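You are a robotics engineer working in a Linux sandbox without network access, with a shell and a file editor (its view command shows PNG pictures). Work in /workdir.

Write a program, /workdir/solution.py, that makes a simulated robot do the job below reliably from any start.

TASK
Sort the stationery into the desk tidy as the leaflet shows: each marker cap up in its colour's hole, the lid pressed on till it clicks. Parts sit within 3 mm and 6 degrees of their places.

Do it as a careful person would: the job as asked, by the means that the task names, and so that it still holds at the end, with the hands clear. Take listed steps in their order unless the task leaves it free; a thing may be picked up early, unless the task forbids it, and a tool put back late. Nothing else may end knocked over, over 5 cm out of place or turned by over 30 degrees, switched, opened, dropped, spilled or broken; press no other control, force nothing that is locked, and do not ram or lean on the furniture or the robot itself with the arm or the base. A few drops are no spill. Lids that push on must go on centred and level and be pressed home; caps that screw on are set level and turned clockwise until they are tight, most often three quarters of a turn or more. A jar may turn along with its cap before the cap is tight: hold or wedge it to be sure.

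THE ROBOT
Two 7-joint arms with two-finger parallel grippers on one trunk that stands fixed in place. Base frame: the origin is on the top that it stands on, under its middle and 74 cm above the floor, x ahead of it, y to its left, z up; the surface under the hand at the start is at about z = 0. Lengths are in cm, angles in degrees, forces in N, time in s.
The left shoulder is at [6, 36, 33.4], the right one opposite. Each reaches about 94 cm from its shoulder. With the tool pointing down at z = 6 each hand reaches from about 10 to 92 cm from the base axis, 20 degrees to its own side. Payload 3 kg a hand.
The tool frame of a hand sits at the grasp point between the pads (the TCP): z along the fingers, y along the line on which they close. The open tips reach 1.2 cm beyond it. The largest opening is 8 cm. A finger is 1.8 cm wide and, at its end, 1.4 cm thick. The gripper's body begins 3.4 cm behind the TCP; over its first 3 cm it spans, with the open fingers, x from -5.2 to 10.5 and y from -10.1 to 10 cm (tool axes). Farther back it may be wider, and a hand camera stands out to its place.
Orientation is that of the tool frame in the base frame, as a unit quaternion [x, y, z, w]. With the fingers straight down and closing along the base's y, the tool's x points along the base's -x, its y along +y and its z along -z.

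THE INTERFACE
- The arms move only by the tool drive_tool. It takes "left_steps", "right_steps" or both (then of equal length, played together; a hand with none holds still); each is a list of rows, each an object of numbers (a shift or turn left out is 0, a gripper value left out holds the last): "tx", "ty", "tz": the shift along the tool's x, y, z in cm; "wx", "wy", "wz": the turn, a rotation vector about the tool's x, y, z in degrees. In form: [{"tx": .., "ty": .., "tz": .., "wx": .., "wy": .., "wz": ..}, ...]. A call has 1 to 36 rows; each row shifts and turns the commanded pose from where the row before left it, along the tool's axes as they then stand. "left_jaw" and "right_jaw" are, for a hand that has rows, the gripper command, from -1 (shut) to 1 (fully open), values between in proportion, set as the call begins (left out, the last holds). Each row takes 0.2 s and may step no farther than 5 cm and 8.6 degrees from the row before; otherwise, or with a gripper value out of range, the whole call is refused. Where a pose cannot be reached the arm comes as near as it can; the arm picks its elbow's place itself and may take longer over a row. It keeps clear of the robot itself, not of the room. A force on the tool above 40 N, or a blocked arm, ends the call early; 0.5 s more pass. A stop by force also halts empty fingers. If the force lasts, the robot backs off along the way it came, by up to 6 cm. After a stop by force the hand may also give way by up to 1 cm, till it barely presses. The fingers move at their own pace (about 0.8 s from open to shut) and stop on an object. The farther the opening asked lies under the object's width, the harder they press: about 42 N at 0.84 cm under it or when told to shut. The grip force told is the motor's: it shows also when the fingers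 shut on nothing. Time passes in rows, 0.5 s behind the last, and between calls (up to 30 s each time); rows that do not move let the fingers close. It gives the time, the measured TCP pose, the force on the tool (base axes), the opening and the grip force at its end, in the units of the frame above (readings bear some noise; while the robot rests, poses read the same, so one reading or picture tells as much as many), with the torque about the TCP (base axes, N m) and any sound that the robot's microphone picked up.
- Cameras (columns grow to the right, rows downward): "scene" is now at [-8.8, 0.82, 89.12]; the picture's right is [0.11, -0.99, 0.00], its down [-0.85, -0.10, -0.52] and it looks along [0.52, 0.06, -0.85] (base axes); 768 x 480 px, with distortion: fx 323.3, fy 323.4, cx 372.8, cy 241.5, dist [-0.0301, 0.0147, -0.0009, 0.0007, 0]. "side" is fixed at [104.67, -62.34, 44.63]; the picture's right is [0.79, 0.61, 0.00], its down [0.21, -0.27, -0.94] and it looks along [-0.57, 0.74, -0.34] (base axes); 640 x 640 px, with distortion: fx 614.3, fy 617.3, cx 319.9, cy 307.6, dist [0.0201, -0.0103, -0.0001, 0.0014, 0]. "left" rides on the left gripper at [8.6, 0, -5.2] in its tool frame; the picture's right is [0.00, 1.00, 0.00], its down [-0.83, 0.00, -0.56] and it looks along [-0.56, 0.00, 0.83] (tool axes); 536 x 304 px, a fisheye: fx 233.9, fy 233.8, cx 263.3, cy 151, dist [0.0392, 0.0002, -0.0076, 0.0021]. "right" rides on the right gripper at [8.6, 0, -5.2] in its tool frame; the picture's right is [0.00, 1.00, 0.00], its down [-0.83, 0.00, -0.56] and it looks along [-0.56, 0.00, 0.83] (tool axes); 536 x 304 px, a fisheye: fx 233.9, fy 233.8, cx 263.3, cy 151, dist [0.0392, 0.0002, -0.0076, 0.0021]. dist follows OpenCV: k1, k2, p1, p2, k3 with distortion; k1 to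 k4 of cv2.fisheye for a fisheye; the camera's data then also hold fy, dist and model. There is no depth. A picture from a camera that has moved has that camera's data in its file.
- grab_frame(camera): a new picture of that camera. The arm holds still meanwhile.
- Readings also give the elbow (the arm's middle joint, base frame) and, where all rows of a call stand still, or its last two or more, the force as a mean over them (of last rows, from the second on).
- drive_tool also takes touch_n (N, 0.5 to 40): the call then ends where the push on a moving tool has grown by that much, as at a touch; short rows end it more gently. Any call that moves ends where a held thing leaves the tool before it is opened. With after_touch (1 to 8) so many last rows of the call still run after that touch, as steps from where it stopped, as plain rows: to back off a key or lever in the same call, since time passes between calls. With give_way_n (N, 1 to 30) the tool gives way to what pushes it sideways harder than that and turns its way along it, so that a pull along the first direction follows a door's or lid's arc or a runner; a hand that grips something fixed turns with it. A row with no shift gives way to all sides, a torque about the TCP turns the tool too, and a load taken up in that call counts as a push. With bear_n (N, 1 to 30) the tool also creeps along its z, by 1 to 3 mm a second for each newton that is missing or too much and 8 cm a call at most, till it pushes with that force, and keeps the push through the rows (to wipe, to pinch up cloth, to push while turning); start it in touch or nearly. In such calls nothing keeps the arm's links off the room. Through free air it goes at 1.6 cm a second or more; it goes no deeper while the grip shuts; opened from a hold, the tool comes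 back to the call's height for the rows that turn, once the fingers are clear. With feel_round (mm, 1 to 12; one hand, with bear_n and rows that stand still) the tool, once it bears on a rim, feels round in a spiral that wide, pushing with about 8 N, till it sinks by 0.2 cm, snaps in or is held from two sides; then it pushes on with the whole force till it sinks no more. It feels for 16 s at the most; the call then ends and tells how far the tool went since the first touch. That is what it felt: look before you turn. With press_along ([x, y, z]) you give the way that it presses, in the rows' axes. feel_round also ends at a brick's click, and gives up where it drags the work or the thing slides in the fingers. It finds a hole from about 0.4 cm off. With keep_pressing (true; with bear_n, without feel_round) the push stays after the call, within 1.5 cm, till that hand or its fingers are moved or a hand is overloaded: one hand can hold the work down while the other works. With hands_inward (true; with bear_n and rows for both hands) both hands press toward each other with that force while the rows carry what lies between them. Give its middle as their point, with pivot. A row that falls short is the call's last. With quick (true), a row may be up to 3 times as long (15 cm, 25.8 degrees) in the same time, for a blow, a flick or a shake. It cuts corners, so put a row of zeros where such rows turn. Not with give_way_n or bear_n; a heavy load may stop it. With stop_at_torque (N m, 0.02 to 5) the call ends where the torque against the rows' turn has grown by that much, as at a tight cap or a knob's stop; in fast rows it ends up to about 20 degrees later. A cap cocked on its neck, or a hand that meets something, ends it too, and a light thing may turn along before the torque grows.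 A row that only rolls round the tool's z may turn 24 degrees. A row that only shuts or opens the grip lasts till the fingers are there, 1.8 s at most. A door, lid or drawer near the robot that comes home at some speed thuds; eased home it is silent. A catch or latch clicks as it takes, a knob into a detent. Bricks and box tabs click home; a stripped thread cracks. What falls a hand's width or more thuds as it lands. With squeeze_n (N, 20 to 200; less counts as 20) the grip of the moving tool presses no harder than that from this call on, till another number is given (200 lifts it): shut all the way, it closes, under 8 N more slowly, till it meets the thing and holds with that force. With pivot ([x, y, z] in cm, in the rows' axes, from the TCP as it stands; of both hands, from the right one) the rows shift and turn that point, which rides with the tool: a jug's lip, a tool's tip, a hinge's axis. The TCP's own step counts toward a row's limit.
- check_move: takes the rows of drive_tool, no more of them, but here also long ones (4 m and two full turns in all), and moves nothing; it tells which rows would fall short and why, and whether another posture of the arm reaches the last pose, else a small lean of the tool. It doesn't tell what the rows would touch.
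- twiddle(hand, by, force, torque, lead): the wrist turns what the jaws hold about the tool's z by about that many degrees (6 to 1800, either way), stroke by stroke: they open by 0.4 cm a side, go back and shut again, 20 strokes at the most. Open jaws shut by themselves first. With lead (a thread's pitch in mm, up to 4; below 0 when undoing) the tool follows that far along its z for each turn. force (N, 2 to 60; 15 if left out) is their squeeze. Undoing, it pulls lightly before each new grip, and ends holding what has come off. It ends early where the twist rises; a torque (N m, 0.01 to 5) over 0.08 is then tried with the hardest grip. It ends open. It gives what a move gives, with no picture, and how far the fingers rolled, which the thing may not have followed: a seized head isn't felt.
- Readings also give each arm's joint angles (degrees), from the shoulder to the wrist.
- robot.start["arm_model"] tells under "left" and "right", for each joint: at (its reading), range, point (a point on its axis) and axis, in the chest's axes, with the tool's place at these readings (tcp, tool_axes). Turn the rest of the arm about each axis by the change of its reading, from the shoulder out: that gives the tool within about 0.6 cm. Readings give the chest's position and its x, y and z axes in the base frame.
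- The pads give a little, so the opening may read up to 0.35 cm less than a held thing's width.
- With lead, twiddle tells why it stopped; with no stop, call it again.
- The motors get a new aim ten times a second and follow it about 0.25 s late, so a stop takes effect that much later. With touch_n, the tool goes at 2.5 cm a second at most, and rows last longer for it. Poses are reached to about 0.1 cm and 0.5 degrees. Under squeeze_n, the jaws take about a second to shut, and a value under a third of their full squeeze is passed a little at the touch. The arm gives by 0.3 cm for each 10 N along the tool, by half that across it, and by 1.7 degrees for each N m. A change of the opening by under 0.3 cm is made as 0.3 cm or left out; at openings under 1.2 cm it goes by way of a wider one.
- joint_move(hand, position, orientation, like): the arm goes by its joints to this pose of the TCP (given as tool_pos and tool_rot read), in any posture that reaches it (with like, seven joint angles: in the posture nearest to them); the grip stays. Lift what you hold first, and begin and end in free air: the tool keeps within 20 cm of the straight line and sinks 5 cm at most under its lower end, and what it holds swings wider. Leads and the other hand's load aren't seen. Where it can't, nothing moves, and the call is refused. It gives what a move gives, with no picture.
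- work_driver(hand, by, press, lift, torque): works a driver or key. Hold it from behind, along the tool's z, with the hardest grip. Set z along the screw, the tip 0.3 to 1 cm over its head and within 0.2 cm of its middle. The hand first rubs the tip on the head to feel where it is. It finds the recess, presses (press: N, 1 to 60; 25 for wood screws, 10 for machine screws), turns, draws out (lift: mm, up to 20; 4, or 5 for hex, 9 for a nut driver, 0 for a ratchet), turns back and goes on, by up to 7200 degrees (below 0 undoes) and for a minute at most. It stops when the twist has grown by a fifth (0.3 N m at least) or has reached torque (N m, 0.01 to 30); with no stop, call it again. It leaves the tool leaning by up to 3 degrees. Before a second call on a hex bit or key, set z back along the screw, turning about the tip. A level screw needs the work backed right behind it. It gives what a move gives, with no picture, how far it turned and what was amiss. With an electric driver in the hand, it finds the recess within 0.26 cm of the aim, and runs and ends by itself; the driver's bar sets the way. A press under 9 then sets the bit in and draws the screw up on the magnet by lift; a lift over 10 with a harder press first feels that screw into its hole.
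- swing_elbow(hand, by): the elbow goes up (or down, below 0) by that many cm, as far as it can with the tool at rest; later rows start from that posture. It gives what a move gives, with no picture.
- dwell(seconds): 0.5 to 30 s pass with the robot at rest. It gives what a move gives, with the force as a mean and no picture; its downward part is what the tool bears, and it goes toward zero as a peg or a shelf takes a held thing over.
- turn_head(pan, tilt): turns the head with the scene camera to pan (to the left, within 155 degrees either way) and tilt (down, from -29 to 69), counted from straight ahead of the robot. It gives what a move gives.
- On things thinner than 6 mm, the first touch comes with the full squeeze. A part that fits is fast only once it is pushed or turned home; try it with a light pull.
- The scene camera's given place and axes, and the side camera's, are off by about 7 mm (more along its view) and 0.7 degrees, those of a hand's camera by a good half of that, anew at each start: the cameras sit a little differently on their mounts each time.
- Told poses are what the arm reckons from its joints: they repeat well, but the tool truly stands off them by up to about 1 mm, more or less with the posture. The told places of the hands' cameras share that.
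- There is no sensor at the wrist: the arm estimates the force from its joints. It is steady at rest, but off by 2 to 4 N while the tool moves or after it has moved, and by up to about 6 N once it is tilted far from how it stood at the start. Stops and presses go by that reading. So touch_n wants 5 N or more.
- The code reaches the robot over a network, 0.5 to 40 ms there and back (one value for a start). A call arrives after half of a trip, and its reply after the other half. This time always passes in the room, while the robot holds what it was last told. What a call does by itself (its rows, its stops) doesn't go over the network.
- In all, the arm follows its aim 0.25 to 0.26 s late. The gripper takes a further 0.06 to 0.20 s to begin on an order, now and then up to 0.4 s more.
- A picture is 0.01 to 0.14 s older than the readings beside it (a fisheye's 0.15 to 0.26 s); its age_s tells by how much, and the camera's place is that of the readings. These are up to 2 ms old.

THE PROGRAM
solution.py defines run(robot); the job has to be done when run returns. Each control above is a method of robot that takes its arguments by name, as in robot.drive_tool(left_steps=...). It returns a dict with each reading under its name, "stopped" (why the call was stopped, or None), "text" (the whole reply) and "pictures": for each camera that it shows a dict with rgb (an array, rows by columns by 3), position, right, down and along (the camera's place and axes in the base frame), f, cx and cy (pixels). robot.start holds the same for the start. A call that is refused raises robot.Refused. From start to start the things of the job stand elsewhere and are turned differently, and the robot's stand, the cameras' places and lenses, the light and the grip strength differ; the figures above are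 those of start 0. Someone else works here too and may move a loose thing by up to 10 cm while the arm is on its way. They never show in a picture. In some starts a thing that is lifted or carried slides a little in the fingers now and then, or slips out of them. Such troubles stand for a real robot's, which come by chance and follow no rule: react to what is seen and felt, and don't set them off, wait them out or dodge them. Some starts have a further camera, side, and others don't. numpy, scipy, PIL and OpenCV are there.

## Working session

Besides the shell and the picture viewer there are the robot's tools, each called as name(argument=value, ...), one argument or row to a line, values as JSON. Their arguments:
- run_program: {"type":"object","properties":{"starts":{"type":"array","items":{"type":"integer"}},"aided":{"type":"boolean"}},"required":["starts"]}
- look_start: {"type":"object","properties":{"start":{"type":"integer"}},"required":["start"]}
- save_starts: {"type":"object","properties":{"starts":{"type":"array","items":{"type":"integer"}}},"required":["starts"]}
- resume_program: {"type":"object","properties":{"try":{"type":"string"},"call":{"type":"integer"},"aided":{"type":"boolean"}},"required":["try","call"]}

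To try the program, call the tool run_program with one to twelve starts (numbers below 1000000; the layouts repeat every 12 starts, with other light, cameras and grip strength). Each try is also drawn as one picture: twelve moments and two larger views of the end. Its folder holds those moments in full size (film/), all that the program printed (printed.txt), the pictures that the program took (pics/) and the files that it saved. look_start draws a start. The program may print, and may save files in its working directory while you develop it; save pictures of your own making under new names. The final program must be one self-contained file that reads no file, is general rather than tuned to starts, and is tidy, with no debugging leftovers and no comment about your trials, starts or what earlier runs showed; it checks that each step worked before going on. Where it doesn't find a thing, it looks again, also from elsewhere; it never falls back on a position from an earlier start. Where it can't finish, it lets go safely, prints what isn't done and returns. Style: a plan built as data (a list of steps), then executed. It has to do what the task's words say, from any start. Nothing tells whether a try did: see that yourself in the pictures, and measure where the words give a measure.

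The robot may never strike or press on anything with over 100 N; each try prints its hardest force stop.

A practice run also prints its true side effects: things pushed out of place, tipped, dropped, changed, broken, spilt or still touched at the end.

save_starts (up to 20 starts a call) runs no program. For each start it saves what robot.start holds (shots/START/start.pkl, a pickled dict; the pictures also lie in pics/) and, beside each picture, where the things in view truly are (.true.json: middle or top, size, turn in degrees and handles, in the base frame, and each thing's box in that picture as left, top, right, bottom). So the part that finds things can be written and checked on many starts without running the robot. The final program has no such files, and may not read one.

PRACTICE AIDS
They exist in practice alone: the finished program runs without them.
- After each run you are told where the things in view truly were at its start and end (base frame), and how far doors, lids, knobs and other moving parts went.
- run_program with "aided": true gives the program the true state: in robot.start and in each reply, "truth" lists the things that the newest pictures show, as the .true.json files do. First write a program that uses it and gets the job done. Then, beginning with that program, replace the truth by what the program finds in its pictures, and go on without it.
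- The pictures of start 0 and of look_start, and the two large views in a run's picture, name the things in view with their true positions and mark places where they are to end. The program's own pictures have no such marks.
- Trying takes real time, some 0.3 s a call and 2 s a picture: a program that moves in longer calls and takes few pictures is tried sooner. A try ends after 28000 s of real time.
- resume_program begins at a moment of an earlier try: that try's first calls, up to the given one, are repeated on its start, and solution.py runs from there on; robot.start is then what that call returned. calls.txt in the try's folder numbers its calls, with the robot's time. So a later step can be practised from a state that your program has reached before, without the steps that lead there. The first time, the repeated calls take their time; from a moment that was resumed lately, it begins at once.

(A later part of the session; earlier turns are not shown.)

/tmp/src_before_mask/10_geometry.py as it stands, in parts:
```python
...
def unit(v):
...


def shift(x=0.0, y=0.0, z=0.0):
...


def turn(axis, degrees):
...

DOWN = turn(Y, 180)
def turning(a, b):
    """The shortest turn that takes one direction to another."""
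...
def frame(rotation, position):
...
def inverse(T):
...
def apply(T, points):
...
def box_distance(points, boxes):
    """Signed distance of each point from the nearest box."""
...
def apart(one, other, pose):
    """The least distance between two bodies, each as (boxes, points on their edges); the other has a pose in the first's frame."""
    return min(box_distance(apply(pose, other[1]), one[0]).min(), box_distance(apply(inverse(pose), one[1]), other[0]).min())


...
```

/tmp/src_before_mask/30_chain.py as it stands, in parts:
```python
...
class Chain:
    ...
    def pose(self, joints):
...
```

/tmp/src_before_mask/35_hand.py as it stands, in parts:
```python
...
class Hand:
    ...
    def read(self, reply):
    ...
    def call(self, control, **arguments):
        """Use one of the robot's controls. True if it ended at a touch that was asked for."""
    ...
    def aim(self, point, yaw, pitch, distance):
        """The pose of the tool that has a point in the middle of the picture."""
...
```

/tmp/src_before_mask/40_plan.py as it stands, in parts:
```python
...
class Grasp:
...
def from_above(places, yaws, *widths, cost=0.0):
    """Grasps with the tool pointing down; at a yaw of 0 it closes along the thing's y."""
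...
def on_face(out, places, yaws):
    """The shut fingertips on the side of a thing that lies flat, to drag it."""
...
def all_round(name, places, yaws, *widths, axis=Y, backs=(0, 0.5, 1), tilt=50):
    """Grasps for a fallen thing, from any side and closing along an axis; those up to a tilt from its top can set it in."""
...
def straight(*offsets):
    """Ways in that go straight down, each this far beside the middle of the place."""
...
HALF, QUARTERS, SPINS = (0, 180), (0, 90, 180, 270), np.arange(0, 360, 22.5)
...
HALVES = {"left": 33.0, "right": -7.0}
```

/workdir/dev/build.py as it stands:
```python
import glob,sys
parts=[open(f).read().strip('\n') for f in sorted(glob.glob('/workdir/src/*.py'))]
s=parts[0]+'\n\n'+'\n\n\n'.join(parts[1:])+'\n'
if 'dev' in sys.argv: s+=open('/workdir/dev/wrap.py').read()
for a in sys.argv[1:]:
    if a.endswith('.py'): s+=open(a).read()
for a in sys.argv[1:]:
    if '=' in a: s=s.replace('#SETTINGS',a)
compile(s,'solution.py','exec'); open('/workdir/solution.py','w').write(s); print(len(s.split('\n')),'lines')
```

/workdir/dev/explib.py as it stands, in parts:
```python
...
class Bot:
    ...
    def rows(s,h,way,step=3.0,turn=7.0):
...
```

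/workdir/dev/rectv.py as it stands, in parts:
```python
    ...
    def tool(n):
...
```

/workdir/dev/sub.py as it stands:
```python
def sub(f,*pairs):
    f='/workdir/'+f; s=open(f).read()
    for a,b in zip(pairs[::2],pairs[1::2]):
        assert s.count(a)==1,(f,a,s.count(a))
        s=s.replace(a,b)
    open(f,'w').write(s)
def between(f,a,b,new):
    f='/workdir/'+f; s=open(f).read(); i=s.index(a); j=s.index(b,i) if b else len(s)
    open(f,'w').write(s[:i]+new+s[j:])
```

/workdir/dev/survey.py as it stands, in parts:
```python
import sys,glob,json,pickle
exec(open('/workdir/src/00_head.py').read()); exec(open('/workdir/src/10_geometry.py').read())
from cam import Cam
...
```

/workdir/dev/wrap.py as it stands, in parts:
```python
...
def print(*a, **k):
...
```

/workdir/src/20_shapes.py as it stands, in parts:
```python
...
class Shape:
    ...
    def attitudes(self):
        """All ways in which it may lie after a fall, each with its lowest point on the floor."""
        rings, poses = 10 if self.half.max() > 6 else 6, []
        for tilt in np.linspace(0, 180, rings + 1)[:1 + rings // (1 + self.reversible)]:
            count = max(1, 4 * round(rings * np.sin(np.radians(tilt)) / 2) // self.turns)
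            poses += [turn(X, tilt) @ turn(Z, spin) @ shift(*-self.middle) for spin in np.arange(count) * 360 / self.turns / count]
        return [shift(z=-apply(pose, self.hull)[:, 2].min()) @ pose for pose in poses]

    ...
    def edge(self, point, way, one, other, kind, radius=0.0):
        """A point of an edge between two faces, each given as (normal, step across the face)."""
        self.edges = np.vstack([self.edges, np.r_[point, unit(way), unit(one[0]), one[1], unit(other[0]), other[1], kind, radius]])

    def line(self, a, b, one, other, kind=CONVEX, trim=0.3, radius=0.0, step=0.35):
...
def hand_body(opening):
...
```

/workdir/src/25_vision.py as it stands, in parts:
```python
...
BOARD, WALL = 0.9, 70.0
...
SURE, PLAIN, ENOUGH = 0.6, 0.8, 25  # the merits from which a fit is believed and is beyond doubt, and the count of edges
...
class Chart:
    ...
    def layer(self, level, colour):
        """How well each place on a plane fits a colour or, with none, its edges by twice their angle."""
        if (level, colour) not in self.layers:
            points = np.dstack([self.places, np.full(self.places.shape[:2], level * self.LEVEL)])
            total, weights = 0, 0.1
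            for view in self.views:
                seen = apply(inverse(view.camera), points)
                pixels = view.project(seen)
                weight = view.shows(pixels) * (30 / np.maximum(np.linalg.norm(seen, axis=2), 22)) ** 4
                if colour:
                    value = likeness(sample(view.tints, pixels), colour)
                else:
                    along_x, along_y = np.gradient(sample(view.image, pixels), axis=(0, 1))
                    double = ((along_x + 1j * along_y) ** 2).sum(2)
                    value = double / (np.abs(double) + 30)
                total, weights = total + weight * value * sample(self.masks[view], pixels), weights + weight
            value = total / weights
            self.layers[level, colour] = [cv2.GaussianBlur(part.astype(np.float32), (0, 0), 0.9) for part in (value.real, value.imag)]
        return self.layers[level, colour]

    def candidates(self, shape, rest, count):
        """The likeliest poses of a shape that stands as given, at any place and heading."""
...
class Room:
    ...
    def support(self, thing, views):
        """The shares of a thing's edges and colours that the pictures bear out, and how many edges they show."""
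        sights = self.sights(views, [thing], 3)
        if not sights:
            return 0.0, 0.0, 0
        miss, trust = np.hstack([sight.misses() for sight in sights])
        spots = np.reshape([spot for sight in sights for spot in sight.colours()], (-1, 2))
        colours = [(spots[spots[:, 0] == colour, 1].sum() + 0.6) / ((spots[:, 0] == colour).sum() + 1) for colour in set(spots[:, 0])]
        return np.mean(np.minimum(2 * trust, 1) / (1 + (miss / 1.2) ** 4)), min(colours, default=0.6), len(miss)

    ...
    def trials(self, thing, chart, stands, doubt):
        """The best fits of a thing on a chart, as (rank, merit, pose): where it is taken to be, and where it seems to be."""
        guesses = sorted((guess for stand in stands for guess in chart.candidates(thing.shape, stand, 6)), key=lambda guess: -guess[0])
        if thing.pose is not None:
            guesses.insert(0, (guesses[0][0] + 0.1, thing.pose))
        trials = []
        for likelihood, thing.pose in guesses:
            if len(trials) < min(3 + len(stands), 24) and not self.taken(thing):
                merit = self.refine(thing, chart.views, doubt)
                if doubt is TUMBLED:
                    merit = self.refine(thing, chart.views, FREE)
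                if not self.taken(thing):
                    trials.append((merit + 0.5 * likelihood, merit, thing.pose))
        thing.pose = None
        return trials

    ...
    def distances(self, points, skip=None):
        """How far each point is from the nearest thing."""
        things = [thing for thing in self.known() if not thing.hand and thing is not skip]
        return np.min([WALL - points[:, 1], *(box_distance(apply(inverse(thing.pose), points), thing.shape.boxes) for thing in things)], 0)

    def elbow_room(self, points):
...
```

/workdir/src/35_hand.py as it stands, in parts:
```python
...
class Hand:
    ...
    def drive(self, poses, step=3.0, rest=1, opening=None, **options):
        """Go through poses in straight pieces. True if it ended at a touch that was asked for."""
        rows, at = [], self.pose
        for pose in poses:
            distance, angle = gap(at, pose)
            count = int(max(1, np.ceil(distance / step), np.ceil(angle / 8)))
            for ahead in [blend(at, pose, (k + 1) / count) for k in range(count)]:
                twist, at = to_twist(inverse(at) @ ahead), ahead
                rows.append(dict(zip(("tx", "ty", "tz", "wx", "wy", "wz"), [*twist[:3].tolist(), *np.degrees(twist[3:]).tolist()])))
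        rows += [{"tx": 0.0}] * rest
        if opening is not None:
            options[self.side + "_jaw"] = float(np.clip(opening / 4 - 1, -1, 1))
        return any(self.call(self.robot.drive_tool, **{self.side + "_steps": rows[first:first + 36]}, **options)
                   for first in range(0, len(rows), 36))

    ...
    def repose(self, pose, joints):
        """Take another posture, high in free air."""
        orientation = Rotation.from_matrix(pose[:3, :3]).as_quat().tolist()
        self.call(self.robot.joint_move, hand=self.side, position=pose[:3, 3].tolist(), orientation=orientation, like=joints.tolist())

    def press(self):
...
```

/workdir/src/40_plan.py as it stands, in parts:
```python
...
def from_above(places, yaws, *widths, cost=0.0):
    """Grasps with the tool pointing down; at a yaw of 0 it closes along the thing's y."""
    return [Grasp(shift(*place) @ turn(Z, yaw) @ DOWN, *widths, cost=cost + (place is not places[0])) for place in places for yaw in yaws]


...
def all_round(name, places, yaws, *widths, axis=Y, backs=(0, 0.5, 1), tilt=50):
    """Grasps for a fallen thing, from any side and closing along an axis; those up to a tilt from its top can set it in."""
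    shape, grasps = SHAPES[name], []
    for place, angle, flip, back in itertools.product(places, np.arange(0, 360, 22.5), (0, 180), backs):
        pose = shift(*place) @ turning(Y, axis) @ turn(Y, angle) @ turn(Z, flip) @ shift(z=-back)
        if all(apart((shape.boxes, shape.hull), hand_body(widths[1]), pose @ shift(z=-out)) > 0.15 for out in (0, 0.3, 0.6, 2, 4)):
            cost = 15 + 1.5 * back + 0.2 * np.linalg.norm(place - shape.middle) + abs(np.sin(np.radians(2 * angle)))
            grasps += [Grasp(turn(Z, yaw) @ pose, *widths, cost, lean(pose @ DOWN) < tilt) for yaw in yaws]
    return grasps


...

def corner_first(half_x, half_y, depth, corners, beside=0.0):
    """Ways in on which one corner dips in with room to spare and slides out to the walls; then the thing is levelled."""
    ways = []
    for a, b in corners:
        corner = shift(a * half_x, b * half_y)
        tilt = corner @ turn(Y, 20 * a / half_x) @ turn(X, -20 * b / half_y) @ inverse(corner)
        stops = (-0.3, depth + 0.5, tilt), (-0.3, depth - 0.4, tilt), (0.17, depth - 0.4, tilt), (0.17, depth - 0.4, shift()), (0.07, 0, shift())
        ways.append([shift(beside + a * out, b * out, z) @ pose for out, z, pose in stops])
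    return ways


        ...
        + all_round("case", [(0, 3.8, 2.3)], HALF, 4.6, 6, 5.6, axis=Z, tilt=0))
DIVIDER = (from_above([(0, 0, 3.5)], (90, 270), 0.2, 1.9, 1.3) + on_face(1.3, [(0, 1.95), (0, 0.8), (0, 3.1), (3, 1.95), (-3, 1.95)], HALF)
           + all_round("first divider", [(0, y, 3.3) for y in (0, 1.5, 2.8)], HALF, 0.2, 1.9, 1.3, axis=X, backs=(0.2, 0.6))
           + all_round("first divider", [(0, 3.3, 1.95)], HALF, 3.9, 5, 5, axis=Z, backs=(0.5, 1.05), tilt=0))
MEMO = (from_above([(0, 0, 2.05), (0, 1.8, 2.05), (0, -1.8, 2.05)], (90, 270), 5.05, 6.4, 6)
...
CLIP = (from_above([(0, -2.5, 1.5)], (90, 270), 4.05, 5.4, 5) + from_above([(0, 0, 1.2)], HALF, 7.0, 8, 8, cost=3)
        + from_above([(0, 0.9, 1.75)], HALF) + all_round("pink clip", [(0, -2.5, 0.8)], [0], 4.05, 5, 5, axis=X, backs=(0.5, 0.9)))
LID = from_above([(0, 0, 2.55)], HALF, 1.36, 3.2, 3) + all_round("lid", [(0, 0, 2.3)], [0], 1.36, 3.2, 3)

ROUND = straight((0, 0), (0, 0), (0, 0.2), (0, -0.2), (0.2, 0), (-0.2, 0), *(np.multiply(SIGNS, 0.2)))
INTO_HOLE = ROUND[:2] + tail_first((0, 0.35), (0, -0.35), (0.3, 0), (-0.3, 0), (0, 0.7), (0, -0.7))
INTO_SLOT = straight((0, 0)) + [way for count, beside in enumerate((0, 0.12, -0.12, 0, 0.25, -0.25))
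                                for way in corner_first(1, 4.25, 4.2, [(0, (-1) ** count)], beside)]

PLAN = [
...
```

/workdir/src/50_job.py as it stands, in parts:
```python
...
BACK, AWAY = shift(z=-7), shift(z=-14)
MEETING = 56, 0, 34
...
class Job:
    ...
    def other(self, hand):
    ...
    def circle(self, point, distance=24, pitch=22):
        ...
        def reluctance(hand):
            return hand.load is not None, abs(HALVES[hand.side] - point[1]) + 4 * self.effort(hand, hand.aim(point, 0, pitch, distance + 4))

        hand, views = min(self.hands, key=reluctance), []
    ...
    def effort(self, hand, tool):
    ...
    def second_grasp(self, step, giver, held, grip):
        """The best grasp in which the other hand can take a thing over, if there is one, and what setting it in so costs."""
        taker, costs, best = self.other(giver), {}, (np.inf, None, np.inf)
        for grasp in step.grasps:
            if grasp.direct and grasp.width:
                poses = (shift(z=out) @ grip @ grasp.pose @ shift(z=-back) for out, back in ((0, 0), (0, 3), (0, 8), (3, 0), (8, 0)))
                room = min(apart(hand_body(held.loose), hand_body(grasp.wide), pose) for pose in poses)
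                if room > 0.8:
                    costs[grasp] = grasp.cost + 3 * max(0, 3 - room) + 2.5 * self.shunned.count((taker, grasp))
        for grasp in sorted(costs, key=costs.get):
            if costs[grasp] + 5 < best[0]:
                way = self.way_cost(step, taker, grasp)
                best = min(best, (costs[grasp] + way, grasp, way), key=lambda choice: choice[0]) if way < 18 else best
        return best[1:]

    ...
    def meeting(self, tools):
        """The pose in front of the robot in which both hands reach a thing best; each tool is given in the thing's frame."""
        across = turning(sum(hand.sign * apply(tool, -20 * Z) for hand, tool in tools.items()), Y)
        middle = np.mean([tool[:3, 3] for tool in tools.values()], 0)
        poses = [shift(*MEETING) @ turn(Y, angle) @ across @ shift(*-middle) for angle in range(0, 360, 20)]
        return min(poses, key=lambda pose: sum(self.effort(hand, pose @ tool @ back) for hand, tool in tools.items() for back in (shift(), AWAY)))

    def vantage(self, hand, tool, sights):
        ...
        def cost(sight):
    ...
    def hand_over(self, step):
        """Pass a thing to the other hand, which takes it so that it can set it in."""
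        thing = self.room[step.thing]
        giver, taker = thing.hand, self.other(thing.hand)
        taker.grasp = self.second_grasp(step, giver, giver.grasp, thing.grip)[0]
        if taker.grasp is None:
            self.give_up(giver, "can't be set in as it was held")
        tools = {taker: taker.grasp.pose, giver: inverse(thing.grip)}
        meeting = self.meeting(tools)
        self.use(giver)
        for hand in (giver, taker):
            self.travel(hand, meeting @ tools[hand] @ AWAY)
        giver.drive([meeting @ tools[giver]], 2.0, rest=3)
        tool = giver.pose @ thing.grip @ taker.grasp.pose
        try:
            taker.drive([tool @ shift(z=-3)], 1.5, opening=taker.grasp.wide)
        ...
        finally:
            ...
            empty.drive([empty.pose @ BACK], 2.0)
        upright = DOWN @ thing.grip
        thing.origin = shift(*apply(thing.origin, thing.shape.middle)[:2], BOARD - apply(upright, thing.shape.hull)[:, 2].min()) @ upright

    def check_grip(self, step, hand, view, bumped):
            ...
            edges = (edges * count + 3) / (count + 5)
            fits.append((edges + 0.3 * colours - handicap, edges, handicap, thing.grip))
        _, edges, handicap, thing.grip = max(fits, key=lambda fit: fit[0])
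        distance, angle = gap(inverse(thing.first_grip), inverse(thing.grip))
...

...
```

```bash
cd /workdir && cat > /tmp/e.py <<'EOF'
exec(open('dev/sub.py').read())
sub('src/10_geometry.py',
 '"""The least distance between two bodies, each as (boxes, points on their edges); the other has a pose in the first\'s frame."""',
 '"""The least distance between two bodies, each as (boxes, points on their edges); the other\'s pose is in the first\'s frame."""')
sub('src/20_shapes.py',
 """            poses += [turn(X, tilt) @ turn(Z, spin) @ shift(*-self.middle) for spin in np.arange(count) * 360 / self.turns / count]
""",
 """            spins = np.linspace(0, 360 / self.turns, count, endpoint=False)
            poses += [turn(X, tilt) @ turn(Z, spin) @ shift(*-self.middle) for spin in spins]
""",
 """        self.edges = np.vstack([self.edges, np.r_[point, unit(way), unit(one[0]), one[1], unit(other[0]), other[1], kind, radius]])
""",
 """        row = np.r_[point, unit(way), unit(one[0]), one[1], unit(other[0]), other[1], kind, radius]
        self.edges = np.vstack([self.edges, row])
""")
sub('src/25_vision.py',
 """            value = total / weights
            self.layers[level, colour] = [cv2.GaussianBlur(part.astype(np.float32), (0, 0), 0.9) for part in (value.real, value.imag)]
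""",
 """            parts = np.float32([total.real / weights, total.imag / weights])
            self.layers[level, colour] = [cv2.GaussianBlur(part, (0, 0), 0.9) for part in parts]
""",
 """        spots = np.reshape([spot for sight in sights for spot in sight.colours()], (-1, 2))
        colours = [(spots[spots[:, 0] == colour, 1].sum() + 0.6) / ((spots[:, 0] == colour).sum() + 1) for colour in set(spots[:, 0])]
""",
 """        paints, fits = np.reshape([spot for sight in sights for spot in sight.colours()], (-1, 2)).T
        colours = [np.mean([*fits[paints == paint], 0.6]) for paint in set(paints)]
""",
 """        guesses = sorted((guess for stand in stands for guess in chart.candidates(thing.shape, stand, 6)), key=lambda guess: -guess[0])
""",
 """        guesses = [guess for stand in stands for guess in chart.candidates(thing.shape, stand, 6)]
        guesses.sort(key=lambda guess: -guess[0])
""",
 """        return np.min([WALL - points[:, 1], *(box_distance(apply(inverse(thing.pose), points), thing.shape.boxes) for thing in things)], 0)
""",
 """        distances = [box_distance(apply(inverse(thing.pose), points), thing.shape.boxes) for thing in things]
        return np.min([WALL - points[:, 1], *distances], axis=0)
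""")
sub('src/35_hand.py',
 """                rows.append(dict(zip(("tx", "ty", "tz", "wx", "wy", "wz"), [*twist[:3].tolist(), *np.degrees(twist[3:]).tolist()])))
""",
 """                rows.append(dict(zip(("tx", "ty", "tz", "wx", "wy", "wz"), np.r_[twist[:3], np.degrees(twist[3:])].tolist())))
""",
 """        orientation = Rotation.from_matrix(pose[:3, :3]).as_quat().tolist()
        self.call(self.robot.joint_move, hand=self.side, position=pose[:3, 3].tolist(), orientation=orientation, like=joints.tolist())
""",
 """        position, orientation = pose[:3, 3].tolist(), Rotation.from_matrix(pose[:3, :3]).as_quat().tolist()
        self.call(self.robot.joint_move, hand=self.side, position=position, orientation=orientation, like=joints.tolist())
""")
sub('src/40_plan.py',
 '''    """Grasps with the tool pointing down; at a yaw of 0 it closes along the thing's y."""
    return [Grasp(shift(*place) @ turn(Z, yaw) @ DOWN, *widths, cost=cost + (place is not places[0])) for place in places for yaw in yaws]
''',
 '''    """Grasps with the tool pointing down, best at the first place; at a yaw of 0 it closes along the thing's y."""
    return [Grasp(shift(*place) @ turn(Z, yaw) @ DOWN, *widths, cost=cost + (place is not places[0]))
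            for place in places for yaw in yaws]
''',
 """        if all(apart((shape.boxes, shape.hull), hand_body(widths[1]), pose @ shift(z=-out)) > 0.15 for out in (0, 0.3, 0.6, 2, 4)):
""",
 """        way_in = (pose @ shift(z=-out) for out in (0, 0.3, 0.6, 2, 4))
        if all(apart((shape.boxes, shape.hull), hand_body(widths[1]), tool) > 0.15 for tool in way_in):
""",
 "def corner_first(half_x, half_y, depth, corners, beside=0.0):",
 "def corner_first(half_x, half_y, depth, corners, beside=(0, 0)):",
 """        stops = (-0.3, depth + 0.5, tilt), (-0.3, depth - 0.4, tilt), (0.17, depth - 0.4, tilt), (0.17, depth - 0.4, shift()), (0.07, 0, shift())
        ways.append([shift(beside + a * out, b * out, z) @ pose for out, z, pose in stops])
""",
 """        stops = [(-0.3, depth + 0.5, tilt), (-0.3, depth - 0.4, tilt), (0.17, depth - 0.4, tilt),
                 (0.17, depth - 0.4, shift()), (0.07, 0, shift())]
        ways.append([shift(*beside) @ shift(a * out, b * out, z) @ pose for out, z, pose in stops])
""",
 """DIVIDER = (from_above([(0, 0, 3.5)], (90, 270), 0.2, 1.9, 1.3) + on_face(1.3, [(0, 1.95), (0, 0.8), (0, 3.1), (3, 1.95), (-3, 1.95)], HALF)
""",
 """DIVIDER = (from_above([(0, 0, 3.5)], (90, 270), 0.2, 1.9, 1.3)
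           + on_face(1.3, [(0, 1.95), (0, 0.8), (0, 3.1), (3, 1.95), (-3, 1.95)], HALF)
""",
 """        + from_above([(0, 0.9, 1.75)], HALF) + all_round("pink clip", [(0, -2.5, 0.8)], [0], 4.05, 5, 5, axis=X, backs=(0.5, 0.9)))
""",
 """        + from_above([(0, 0.9, 1.75)], HALF)
        + all_round("pink clip", [(0, -2.5, 0.8)], [0], 4.05, 5, 5, axis=X, backs=(0.5, 0.9)))
""",
 """INTO_SLOT = straight((0, 0)) + [way for count, beside in enumerate((0, 0.12, -0.12, 0, 0.25, -0.25))
                                for way in corner_first(1, 4.25, 4.2, [(0, (-1) ** count)], beside)]
""",
 """BESIDE_SLOT = (0, 0), (0.12, 0), (-0.12, 0), (0, 0), (0, 0.4), (0, -0.4), (0.25, 0), (-0.25, 0)
INTO_SLOT = straight((0, 0)) + [way for count, beside in enumerate(BESIDE_SLOT)
                                for way in corner_first(1, 4.25, 4.2, [(0, -(-1) ** count)], beside)]
""")
sub('src/50_job.py',
 """            return hand.load is not None, abs(HALVES[hand.side] - point[1]) + 4 * self.effort(hand, hand.aim(point, 0, pitch, distance + 4))
""",
 """            effort = self.effort(hand, hand.aim(point, 0, pitch, distance + 4))
            return hand.load is not None, abs(HALVES[hand.side] - point[1]) + 4 * effort
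""",
 """                poses = (shift(z=out) @ grip @ grasp.pose @ shift(z=-back) for out, back in ((0, 0), (0, 3), (0, 8), (3, 0), (8, 0)))
""",
 """                retreats = (0, 0), (0, 3), (0, 8), (3, 0), (8, 0)
                poses = (shift(z=out) @ grip @ grasp.pose @ shift(z=-back) for out, back in retreats)
""",
 """        across = turning(sum(hand.sign * apply(tool, -20 * Z) for hand, tool in tools.items()), Y)
        middle = np.mean([tool[:3, 3] for tool in tools.values()], 0)
        poses = [shift(*MEETING) @ turn(Y, angle) @ across @ shift(*-middle) for angle in range(0, 360, 20)]
        return min(poses, key=lambda pose: sum(self.effort(hand, pose @ tool @ back) for hand, tool in tools.items() for back in (shift(), AWAY)))
""",
 """        def cost(pose):
            return sum(self.effort(hand, pose @ tool @ back) for hand, tool in tools.items() for back in (shift(), AWAY))

        across = turning(sum(hand.sign * apply(tool, -20 * Z) for hand, tool in tools.items()), Y)
        middle = np.mean([tool[:3, 3] for tool in tools.values()], 0)
        return min((shift(*MEETING) @ turn(Y, angle) @ across @ shift(*-middle) for angle in range(0, 360, 20)), key=cost)
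""",
 """        upright = DOWN @ thing.grip
        thing.origin = shift(*apply(thing.origin, thing.shape.middle)[:2], BOARD - apply(upright, thing.shape.hull)[:, 2].min()) @ upright
""",
 """        upright, site = DOWN @ thing.grip, apply(thing.origin, thing.shape.middle)
        thing.origin = shift(*site[:2], BOARD - apply(upright, thing.shape.hull)[:, 2].min()) @ upright
""")
EOF
python3 /tmp/e.py && awk 'length>130{print FILENAME":"FNR": "length}' src/*.py; python3 dev/build.py dev; grep -n "lower\|line_up" runs/031*/log.txt | head -40 | cut -c1-200
```

```text
1942 lines
23:  65 1197.9   line_up grip [ 0.05 -0.01  0.14 -0.15  0.   -0.05] [0.71 0.87 5.  ] TRUE d[-0.45  0.07 -0.2 ] dy0.5 tilt0 | parent [ 0.8   0.81 64.  ] TRUE d[ 0.    0.05 -0.07] dy0.7 tilt0 drift [ 0.
24:  71 1204.3   line_up grip [ 0.08  0.01  0.15 -0.75 -0.04  0.17] [1.   0.67 5.  ] TRUE d[-0.4   0.06 -0.24] dy0.4 tilt1 | parent [ 0.87  0.91 64.  ] TRUE d[ 0.    0.05 -0.07] dy0.7 tilt0 drift [ 0.
26:  73 1207.7   lower False entry 1 height 0.00 [ 0.04 -0.04  3.93]
28:  78 1212.2   line_up grip [-0.19 -0.07  0.58  0.43 -2.44 -0.56] [ 0.77  0.9  10.  ] TRUE d[-0.88  0.35 -0.47] dy0.8 tilt1 | parent [ 0.81  0.81 64.  ] TRUE d[ 0.    0.05 -0.07] dy0.7 tilt0 drift [
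29:  84 1218.8   line_up grip [ 0.06 -0.06  0.19  0.91  0.1  -0.25] [1.   0.87 6.  ] TRUE d[-0.49  0.15 -0.25] dy0.0 tilt3 | parent [ 0.89  0.9  63.  ] TRUE d[ 0.    0.05 -0.07] dy0.7 tilt0 drift [ 0.
31:  91 1227.8   lower False entry 5 height 0.00 [-0.09  0.    4.08]
33:  96 1232.2   line_up grip [ 0.01 -0.06  0.33 -0.05 -2.62 -0.76] [ 0.81  0.9  10.  ] TRUE d[-0.66  0.23 -0.32] dy0.8 tilt1 | parent [ 0.78  0.82 64.  ] TRUE d[ 0.    0.05 -0.07] dy0.7 tilt0 drift [
34: 101 1237.4   line_up grip [-0.06 -0.06  0.48  0.04 -4.62 -0.92] [ 0.86  0.9  10.  ] TRUE d[-0.81  0.29 -0.41] dy0.7 tilt3 | parent [ 0.89  0.9  64.  ] TRUE d[ 0.    0.05 -0.07] dy0.7 tilt0 drift [
36: 110 1250.0   lower False entry 5 height 0.00 [-0.06 -0.01  3.4 ]
38: 115 1254.5   line_up grip [ 0.02 -0.07  0.36  0.71  0.02 -0.15] [1.  0.9 6. ] TRUE d[-0.61  0.23 -0.46] dy-0.2 tilt5 | parent [ 0.85  0.8  63.  ] TRUE d[ 0.    0.05 -0.07] dy-0.3 tilt0 drift [ 0.0
39: 121 1260.9   line_up grip [-0.12 -0.06  0.59 -0.03 -4.55 -0.57] [ 0.85  0.9  12.  ] TRUE d[-1.02  0.31 -0.45] dy0.4 tilt1 | parent [ 0.88  0.91 63.  ] TRUE d[ 0.    0.05 -0.07] dy-0.3 tilt0 drift 
41: 127 1269.8   lower False entry 5 height 0.00 [0.05 0.04 3.34]
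43: 132 1274.3   line_up grip [ 0.13 -0.08  0.53  0.57  0.09 -0.4 ] [1.  0.9 6. ] TRUE d[-0.53  0.23 -0.68] dy0.6 tilt5 | parent [ 0.89  0.81 64.  ] TRUE d[-0.1   0.05 -0.07] dy0.7 tilt0 drift [ 0.01 
44: 134 1276.2   line_up grip [-0.38 -0.06  1.09  0.45 -5.02 -0.33] [0.99 0.9  7.  ] TRUE d[-1.47  0.34 -0.76] dy0.4 tilt1 | parent [ 0.9  0.9 63. ] TRUE d[-0.1   0.05 -0.07] dy0.7 tilt0 drift [ 0.13 
46: 139 1284.8   lower False entry 5 height 0.00 [-0.04  0.08  2.91]
48: 144 1289.5   line_up grip [-0.28 -0.05  0.87  0.48 -3.44 -0.9 ] [ 0.63  0.9  12.  ] TRUE d[-1.15  0.36 -0.76] dy0.4 tilt6 | parent [ 0.86  0.79 64.  ] TRUE d[-0.1   0.05 -0.07] dy0.7 tilt0 drift [
49: 150 1295.8   line_up grip [ 0.01 -0.05  0.5   0.02 -1.7  -0.67] [ 0.81  0.9  10.  ] TRUE d[-0.78  0.25 -0.6 ] dy0.4 tilt5 | parent [ 0.93  0.88 64.  ] TRUE d[-0.1   0.05 -0.07] dy0.7 tilt0 drift [
51: 159 1308.3   lower False entry 5 height 0.00 [ 0.11 -0.05  3.47]
53: 164 1312.7   line_up grip [-0.1  -0.08  0.69  1.19 -0.04 -0.12] [1.  0.9 6. ] TRUE d[-0.93  0.38 -0.69] dy-0.5 tilt2 | parent [ 0.77  0.79 63.  ] TRUE d[-0.1   0.05 -0.07] dy0.7 tilt0 drift [ 0.04
54: 170 1319.2   line_up grip [-0.06 -0.05  0.68  0.29  5.12 -0.77] [ 0.78  0.9  10.  ] TRUE d[-0.89  0.22 -0.79] dy0.6 tilt2 | parent [ 0.87  0.9  64.  ] TRUE d[-0.1   0.05 -0.07] dy0.7 tilt0 drift [
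56: 179 1332.3   lower False entry 5 height 0.00 [-0.09  0.03  3.67]
66: 208 1395.2   line_up grip [-0.07 -0.08  0.97  0.6  -0.06 -0.08] [1.  0.9 7. ] TRUE d[-1.49  0.37 -0.87] dy0.3 tilt4 | parent [ 0.76  0.79 64.  ] TRUE d[-0.03 -0.14 -0.07] dy0.7 tilt0 drift [ 0.04 
67: 214 1401.6   line_up grip [-0.06 -0.06  1.01  0.31 -0.05 -0.03] [1.   0.92 7.  ] TRUE d[-1.44  0.4  -0.98] dy-0.4 tilt1 | parent [ 0.86  0.89 64.  ] TRUE d[-0.03 -0.14 -0.07] dy0.7 tilt0 drift [ 0
69: 216 1405.2   lower False entry 1 height 0.00 [0.06 0.02 3.07]
71: 221 1409.7   line_up grip [-0.05 -0.06  1.03  0.37 -0.04 -0.04] [1.   0.92 7.  ] TRUE d[-1.56  0.43 -1.01] dy-0.1 tilt2 | parent [ 0.82  0.79 64.  ] TRUE d[-0.03 -0.14 -0.07] dy0.7 tilt0 drift [-0
72: 226 1415.0   line_up grip [-0.02 -0.07  1.09  0.53 -0.04 -0.08] [1.   0.92 7.  ] TRUE d[-1.55  0.41 -1.16] dy0.4 tilt2 | parent [ 0.9   0.89 63.  ] TRUE d[-0.03 -0.14 -0.07] dy0.7 tilt0 drift [ 0.
74: 235 1427.5   lower False entry 5 height 0.00 [ 0.16 -0.02  2.93]
76: 240 1432.0   line_up grip [ 0.01 -0.07  1.15  0.36 -0.03 -0.05] [1.   0.94 7.  ] TRUE d[-1.74  0.52 -1.25] dy-0.3 tilt2 | parent [ 0.79  0.78 64.  ] TRUE d[-0.03 -0.14 -0.07] dy0.7 tilt0 drift [-0
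77: 246 1438.4   line_up grip [ 0.17 -0.07  0.97  0.4   0.2   0.1 ] [1.   0.93 7.  ] TRUE d[-1.56  0.4  -1.13] dy-0.4 tilt2 | parent [ 0.89  0.87 64.  ] TRUE d[-0.03 -0.14 -0.07] dy0.7 tilt0 drift [ 0
79: 251 1447.3   lower False entry 5 height 0.00 [-0.03  0.01  2.91]
81: 256 1451.9   line_up grip [ 0.21 -0.07  1.13  0.24  0.9  -0.07] [1.   0.94 8.  ] TRUE d[-1.69  0.47 -1.34] dy-0.2 tilt1 | parent [ 0.76  0.79 64.  ] TRUE d[-0.03 -0.14 -0.07] dy0.7 tilt0 drift [-0
82: 260 1456.1   line_up grip [ 0.2  -0.07  1.14  0.47  1.1   0.01] [1.   0.94 8.  ] TRUE d[-1.74  0.42 -1.35] dy-0.4 tilt1 | parent [ 0.86  0.88 63.  ] TRUE d[-0.03 -0.14 -0.07] dy0.7 tilt0 drift [ 0
84: 269 1469.1   lower False entry 5 height 0.00 [0.09 0.02 2.8 ]
86: 274 1473.6   line_up grip [ 0.36 -0.05  1.14  0.19  0.36  0.09] [1.   0.94 8.  ] TRUE d[-1.84  0.42 -1.37] dy-0.3 tilt1 | parent [ 0.76  0.79 64.  ] TRUE d[-0.03 -0.14 -0.07] dy0.7 tilt0 drift [-0
87: 276 1475.7   line_up grip [ 0.38 -0.05  1.15  0.26  1.33  0.21] [0.97 0.94 8.  ] TRUE d[-1.8   0.52 -1.48] dy-0.5 tilt2 | parent [ 0.88  0.87 63.  ] TRUE d[-0.03 -0.14 -0.07] dy0.7 tilt0 drift [ 0
89: 285 1489.0   lower False entry 5 height 0.00 [-0.03  0.07  2.69]
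91: 290 1493.5   line_up grip [ 0.63 -0.05  1.01  0.27  3.4   0.11] [1.   0.95 8.  ] TRUE d[-1.73  0.42 -1.47] dy-0.5 tilt1 | parent [ 0.79  0.78 64.  ] TRUE d[-0.03 -0.14 -0.07] dy0.7 tilt0 drift [-0
92: 296 1499.9   line_up grip [ 0.55 -0.05  1.13  0.08  3.96  0.07] [1.   0.95 8.  ] TRUE d[-1.86  0.48 -1.46] dy-0.2 tilt1 | parent [ 0.87  0.87 64.  ] TRUE d[-0.03 -0.14 -0.07] dy0.7 tilt0 drift [ 0
94: 302 1509.5   lower False entry 5 height 0.00 [ 0.06 -0.07  2.72]
96: 307 1514.0   line_up grip [ 0.58 -0.05  1.05  0.33  4.28  0.2 ] [1.   0.95 8.  ] TRUE d[-1.8   0.51 -1.41] dy-0.3 tilt2 | parent [ 0.78  0.78 64.  ] TRUE d[-0.03 -0.14 -0.07] dy0.7 tilt0 drift [-0
```

```bash
cd /workdir && sed -i 's/\[(0, -(-1) \*\* count)\]/[(0, (-1) ** count)]/' src/40_plan.py && cat > /tmp/c.py <<'EOF'
import re,glob,collections,numpy as np
d=collections.defaultdict(list)
for f in sorted(glob.glob('/workdir/runs/02[3-6]*/log.txt')):
    st=None
    for l in open(f):
        w=l.split()
        if len(w)>3 and w[2]=='=====': st=w[-1]
        if len(w)>3 and w[2]=='line_up':
            b=re.findall(r'\[([^\]]*)\]',l)
            d[st].append(float(b[1].split()[2]))
for k,v in d.items(): print(k,len(v),np.percentile(v,[0,2,10,50,100]))
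EOF
python3 /tmp/c.py
```

```text
pot 100 [ 67.   87.6 101.  114.  121. ]
grid 72 [147.   147.42 149.   153.   170.  ]
marker 302 [13. 15. 20. 30. 44.]
case 84 [14.   15.98 21.   26.5  39.  ]
divider 152 [ 5.   10.04 17.   25.   34.  ]
block 132 [56. 56. 57. 58. 70.]
clip 130 [41. 42. 43. 44. 46.]
lid 70 [37.   37.38 39.   41.   54.  ]
```

```bash
cd /workdir && cat > /tmp/e.py <<'EOF'
exec(open('dev/sub.py').read())
sub('src/50_job.py',
"""            fits.append((edges + 0.3 * colours - handicap, edges, handicap, thing.grip))
""",
"""            if count > ENOUGH / 2 or not handicap:
                fits.append((edges + 0.3 * colours - handicap, edges, handicap, thing.grip))
""")
EOF
python3 /tmp/e.py && python3 dev/build.py dev
```

```text
1943 lines
```

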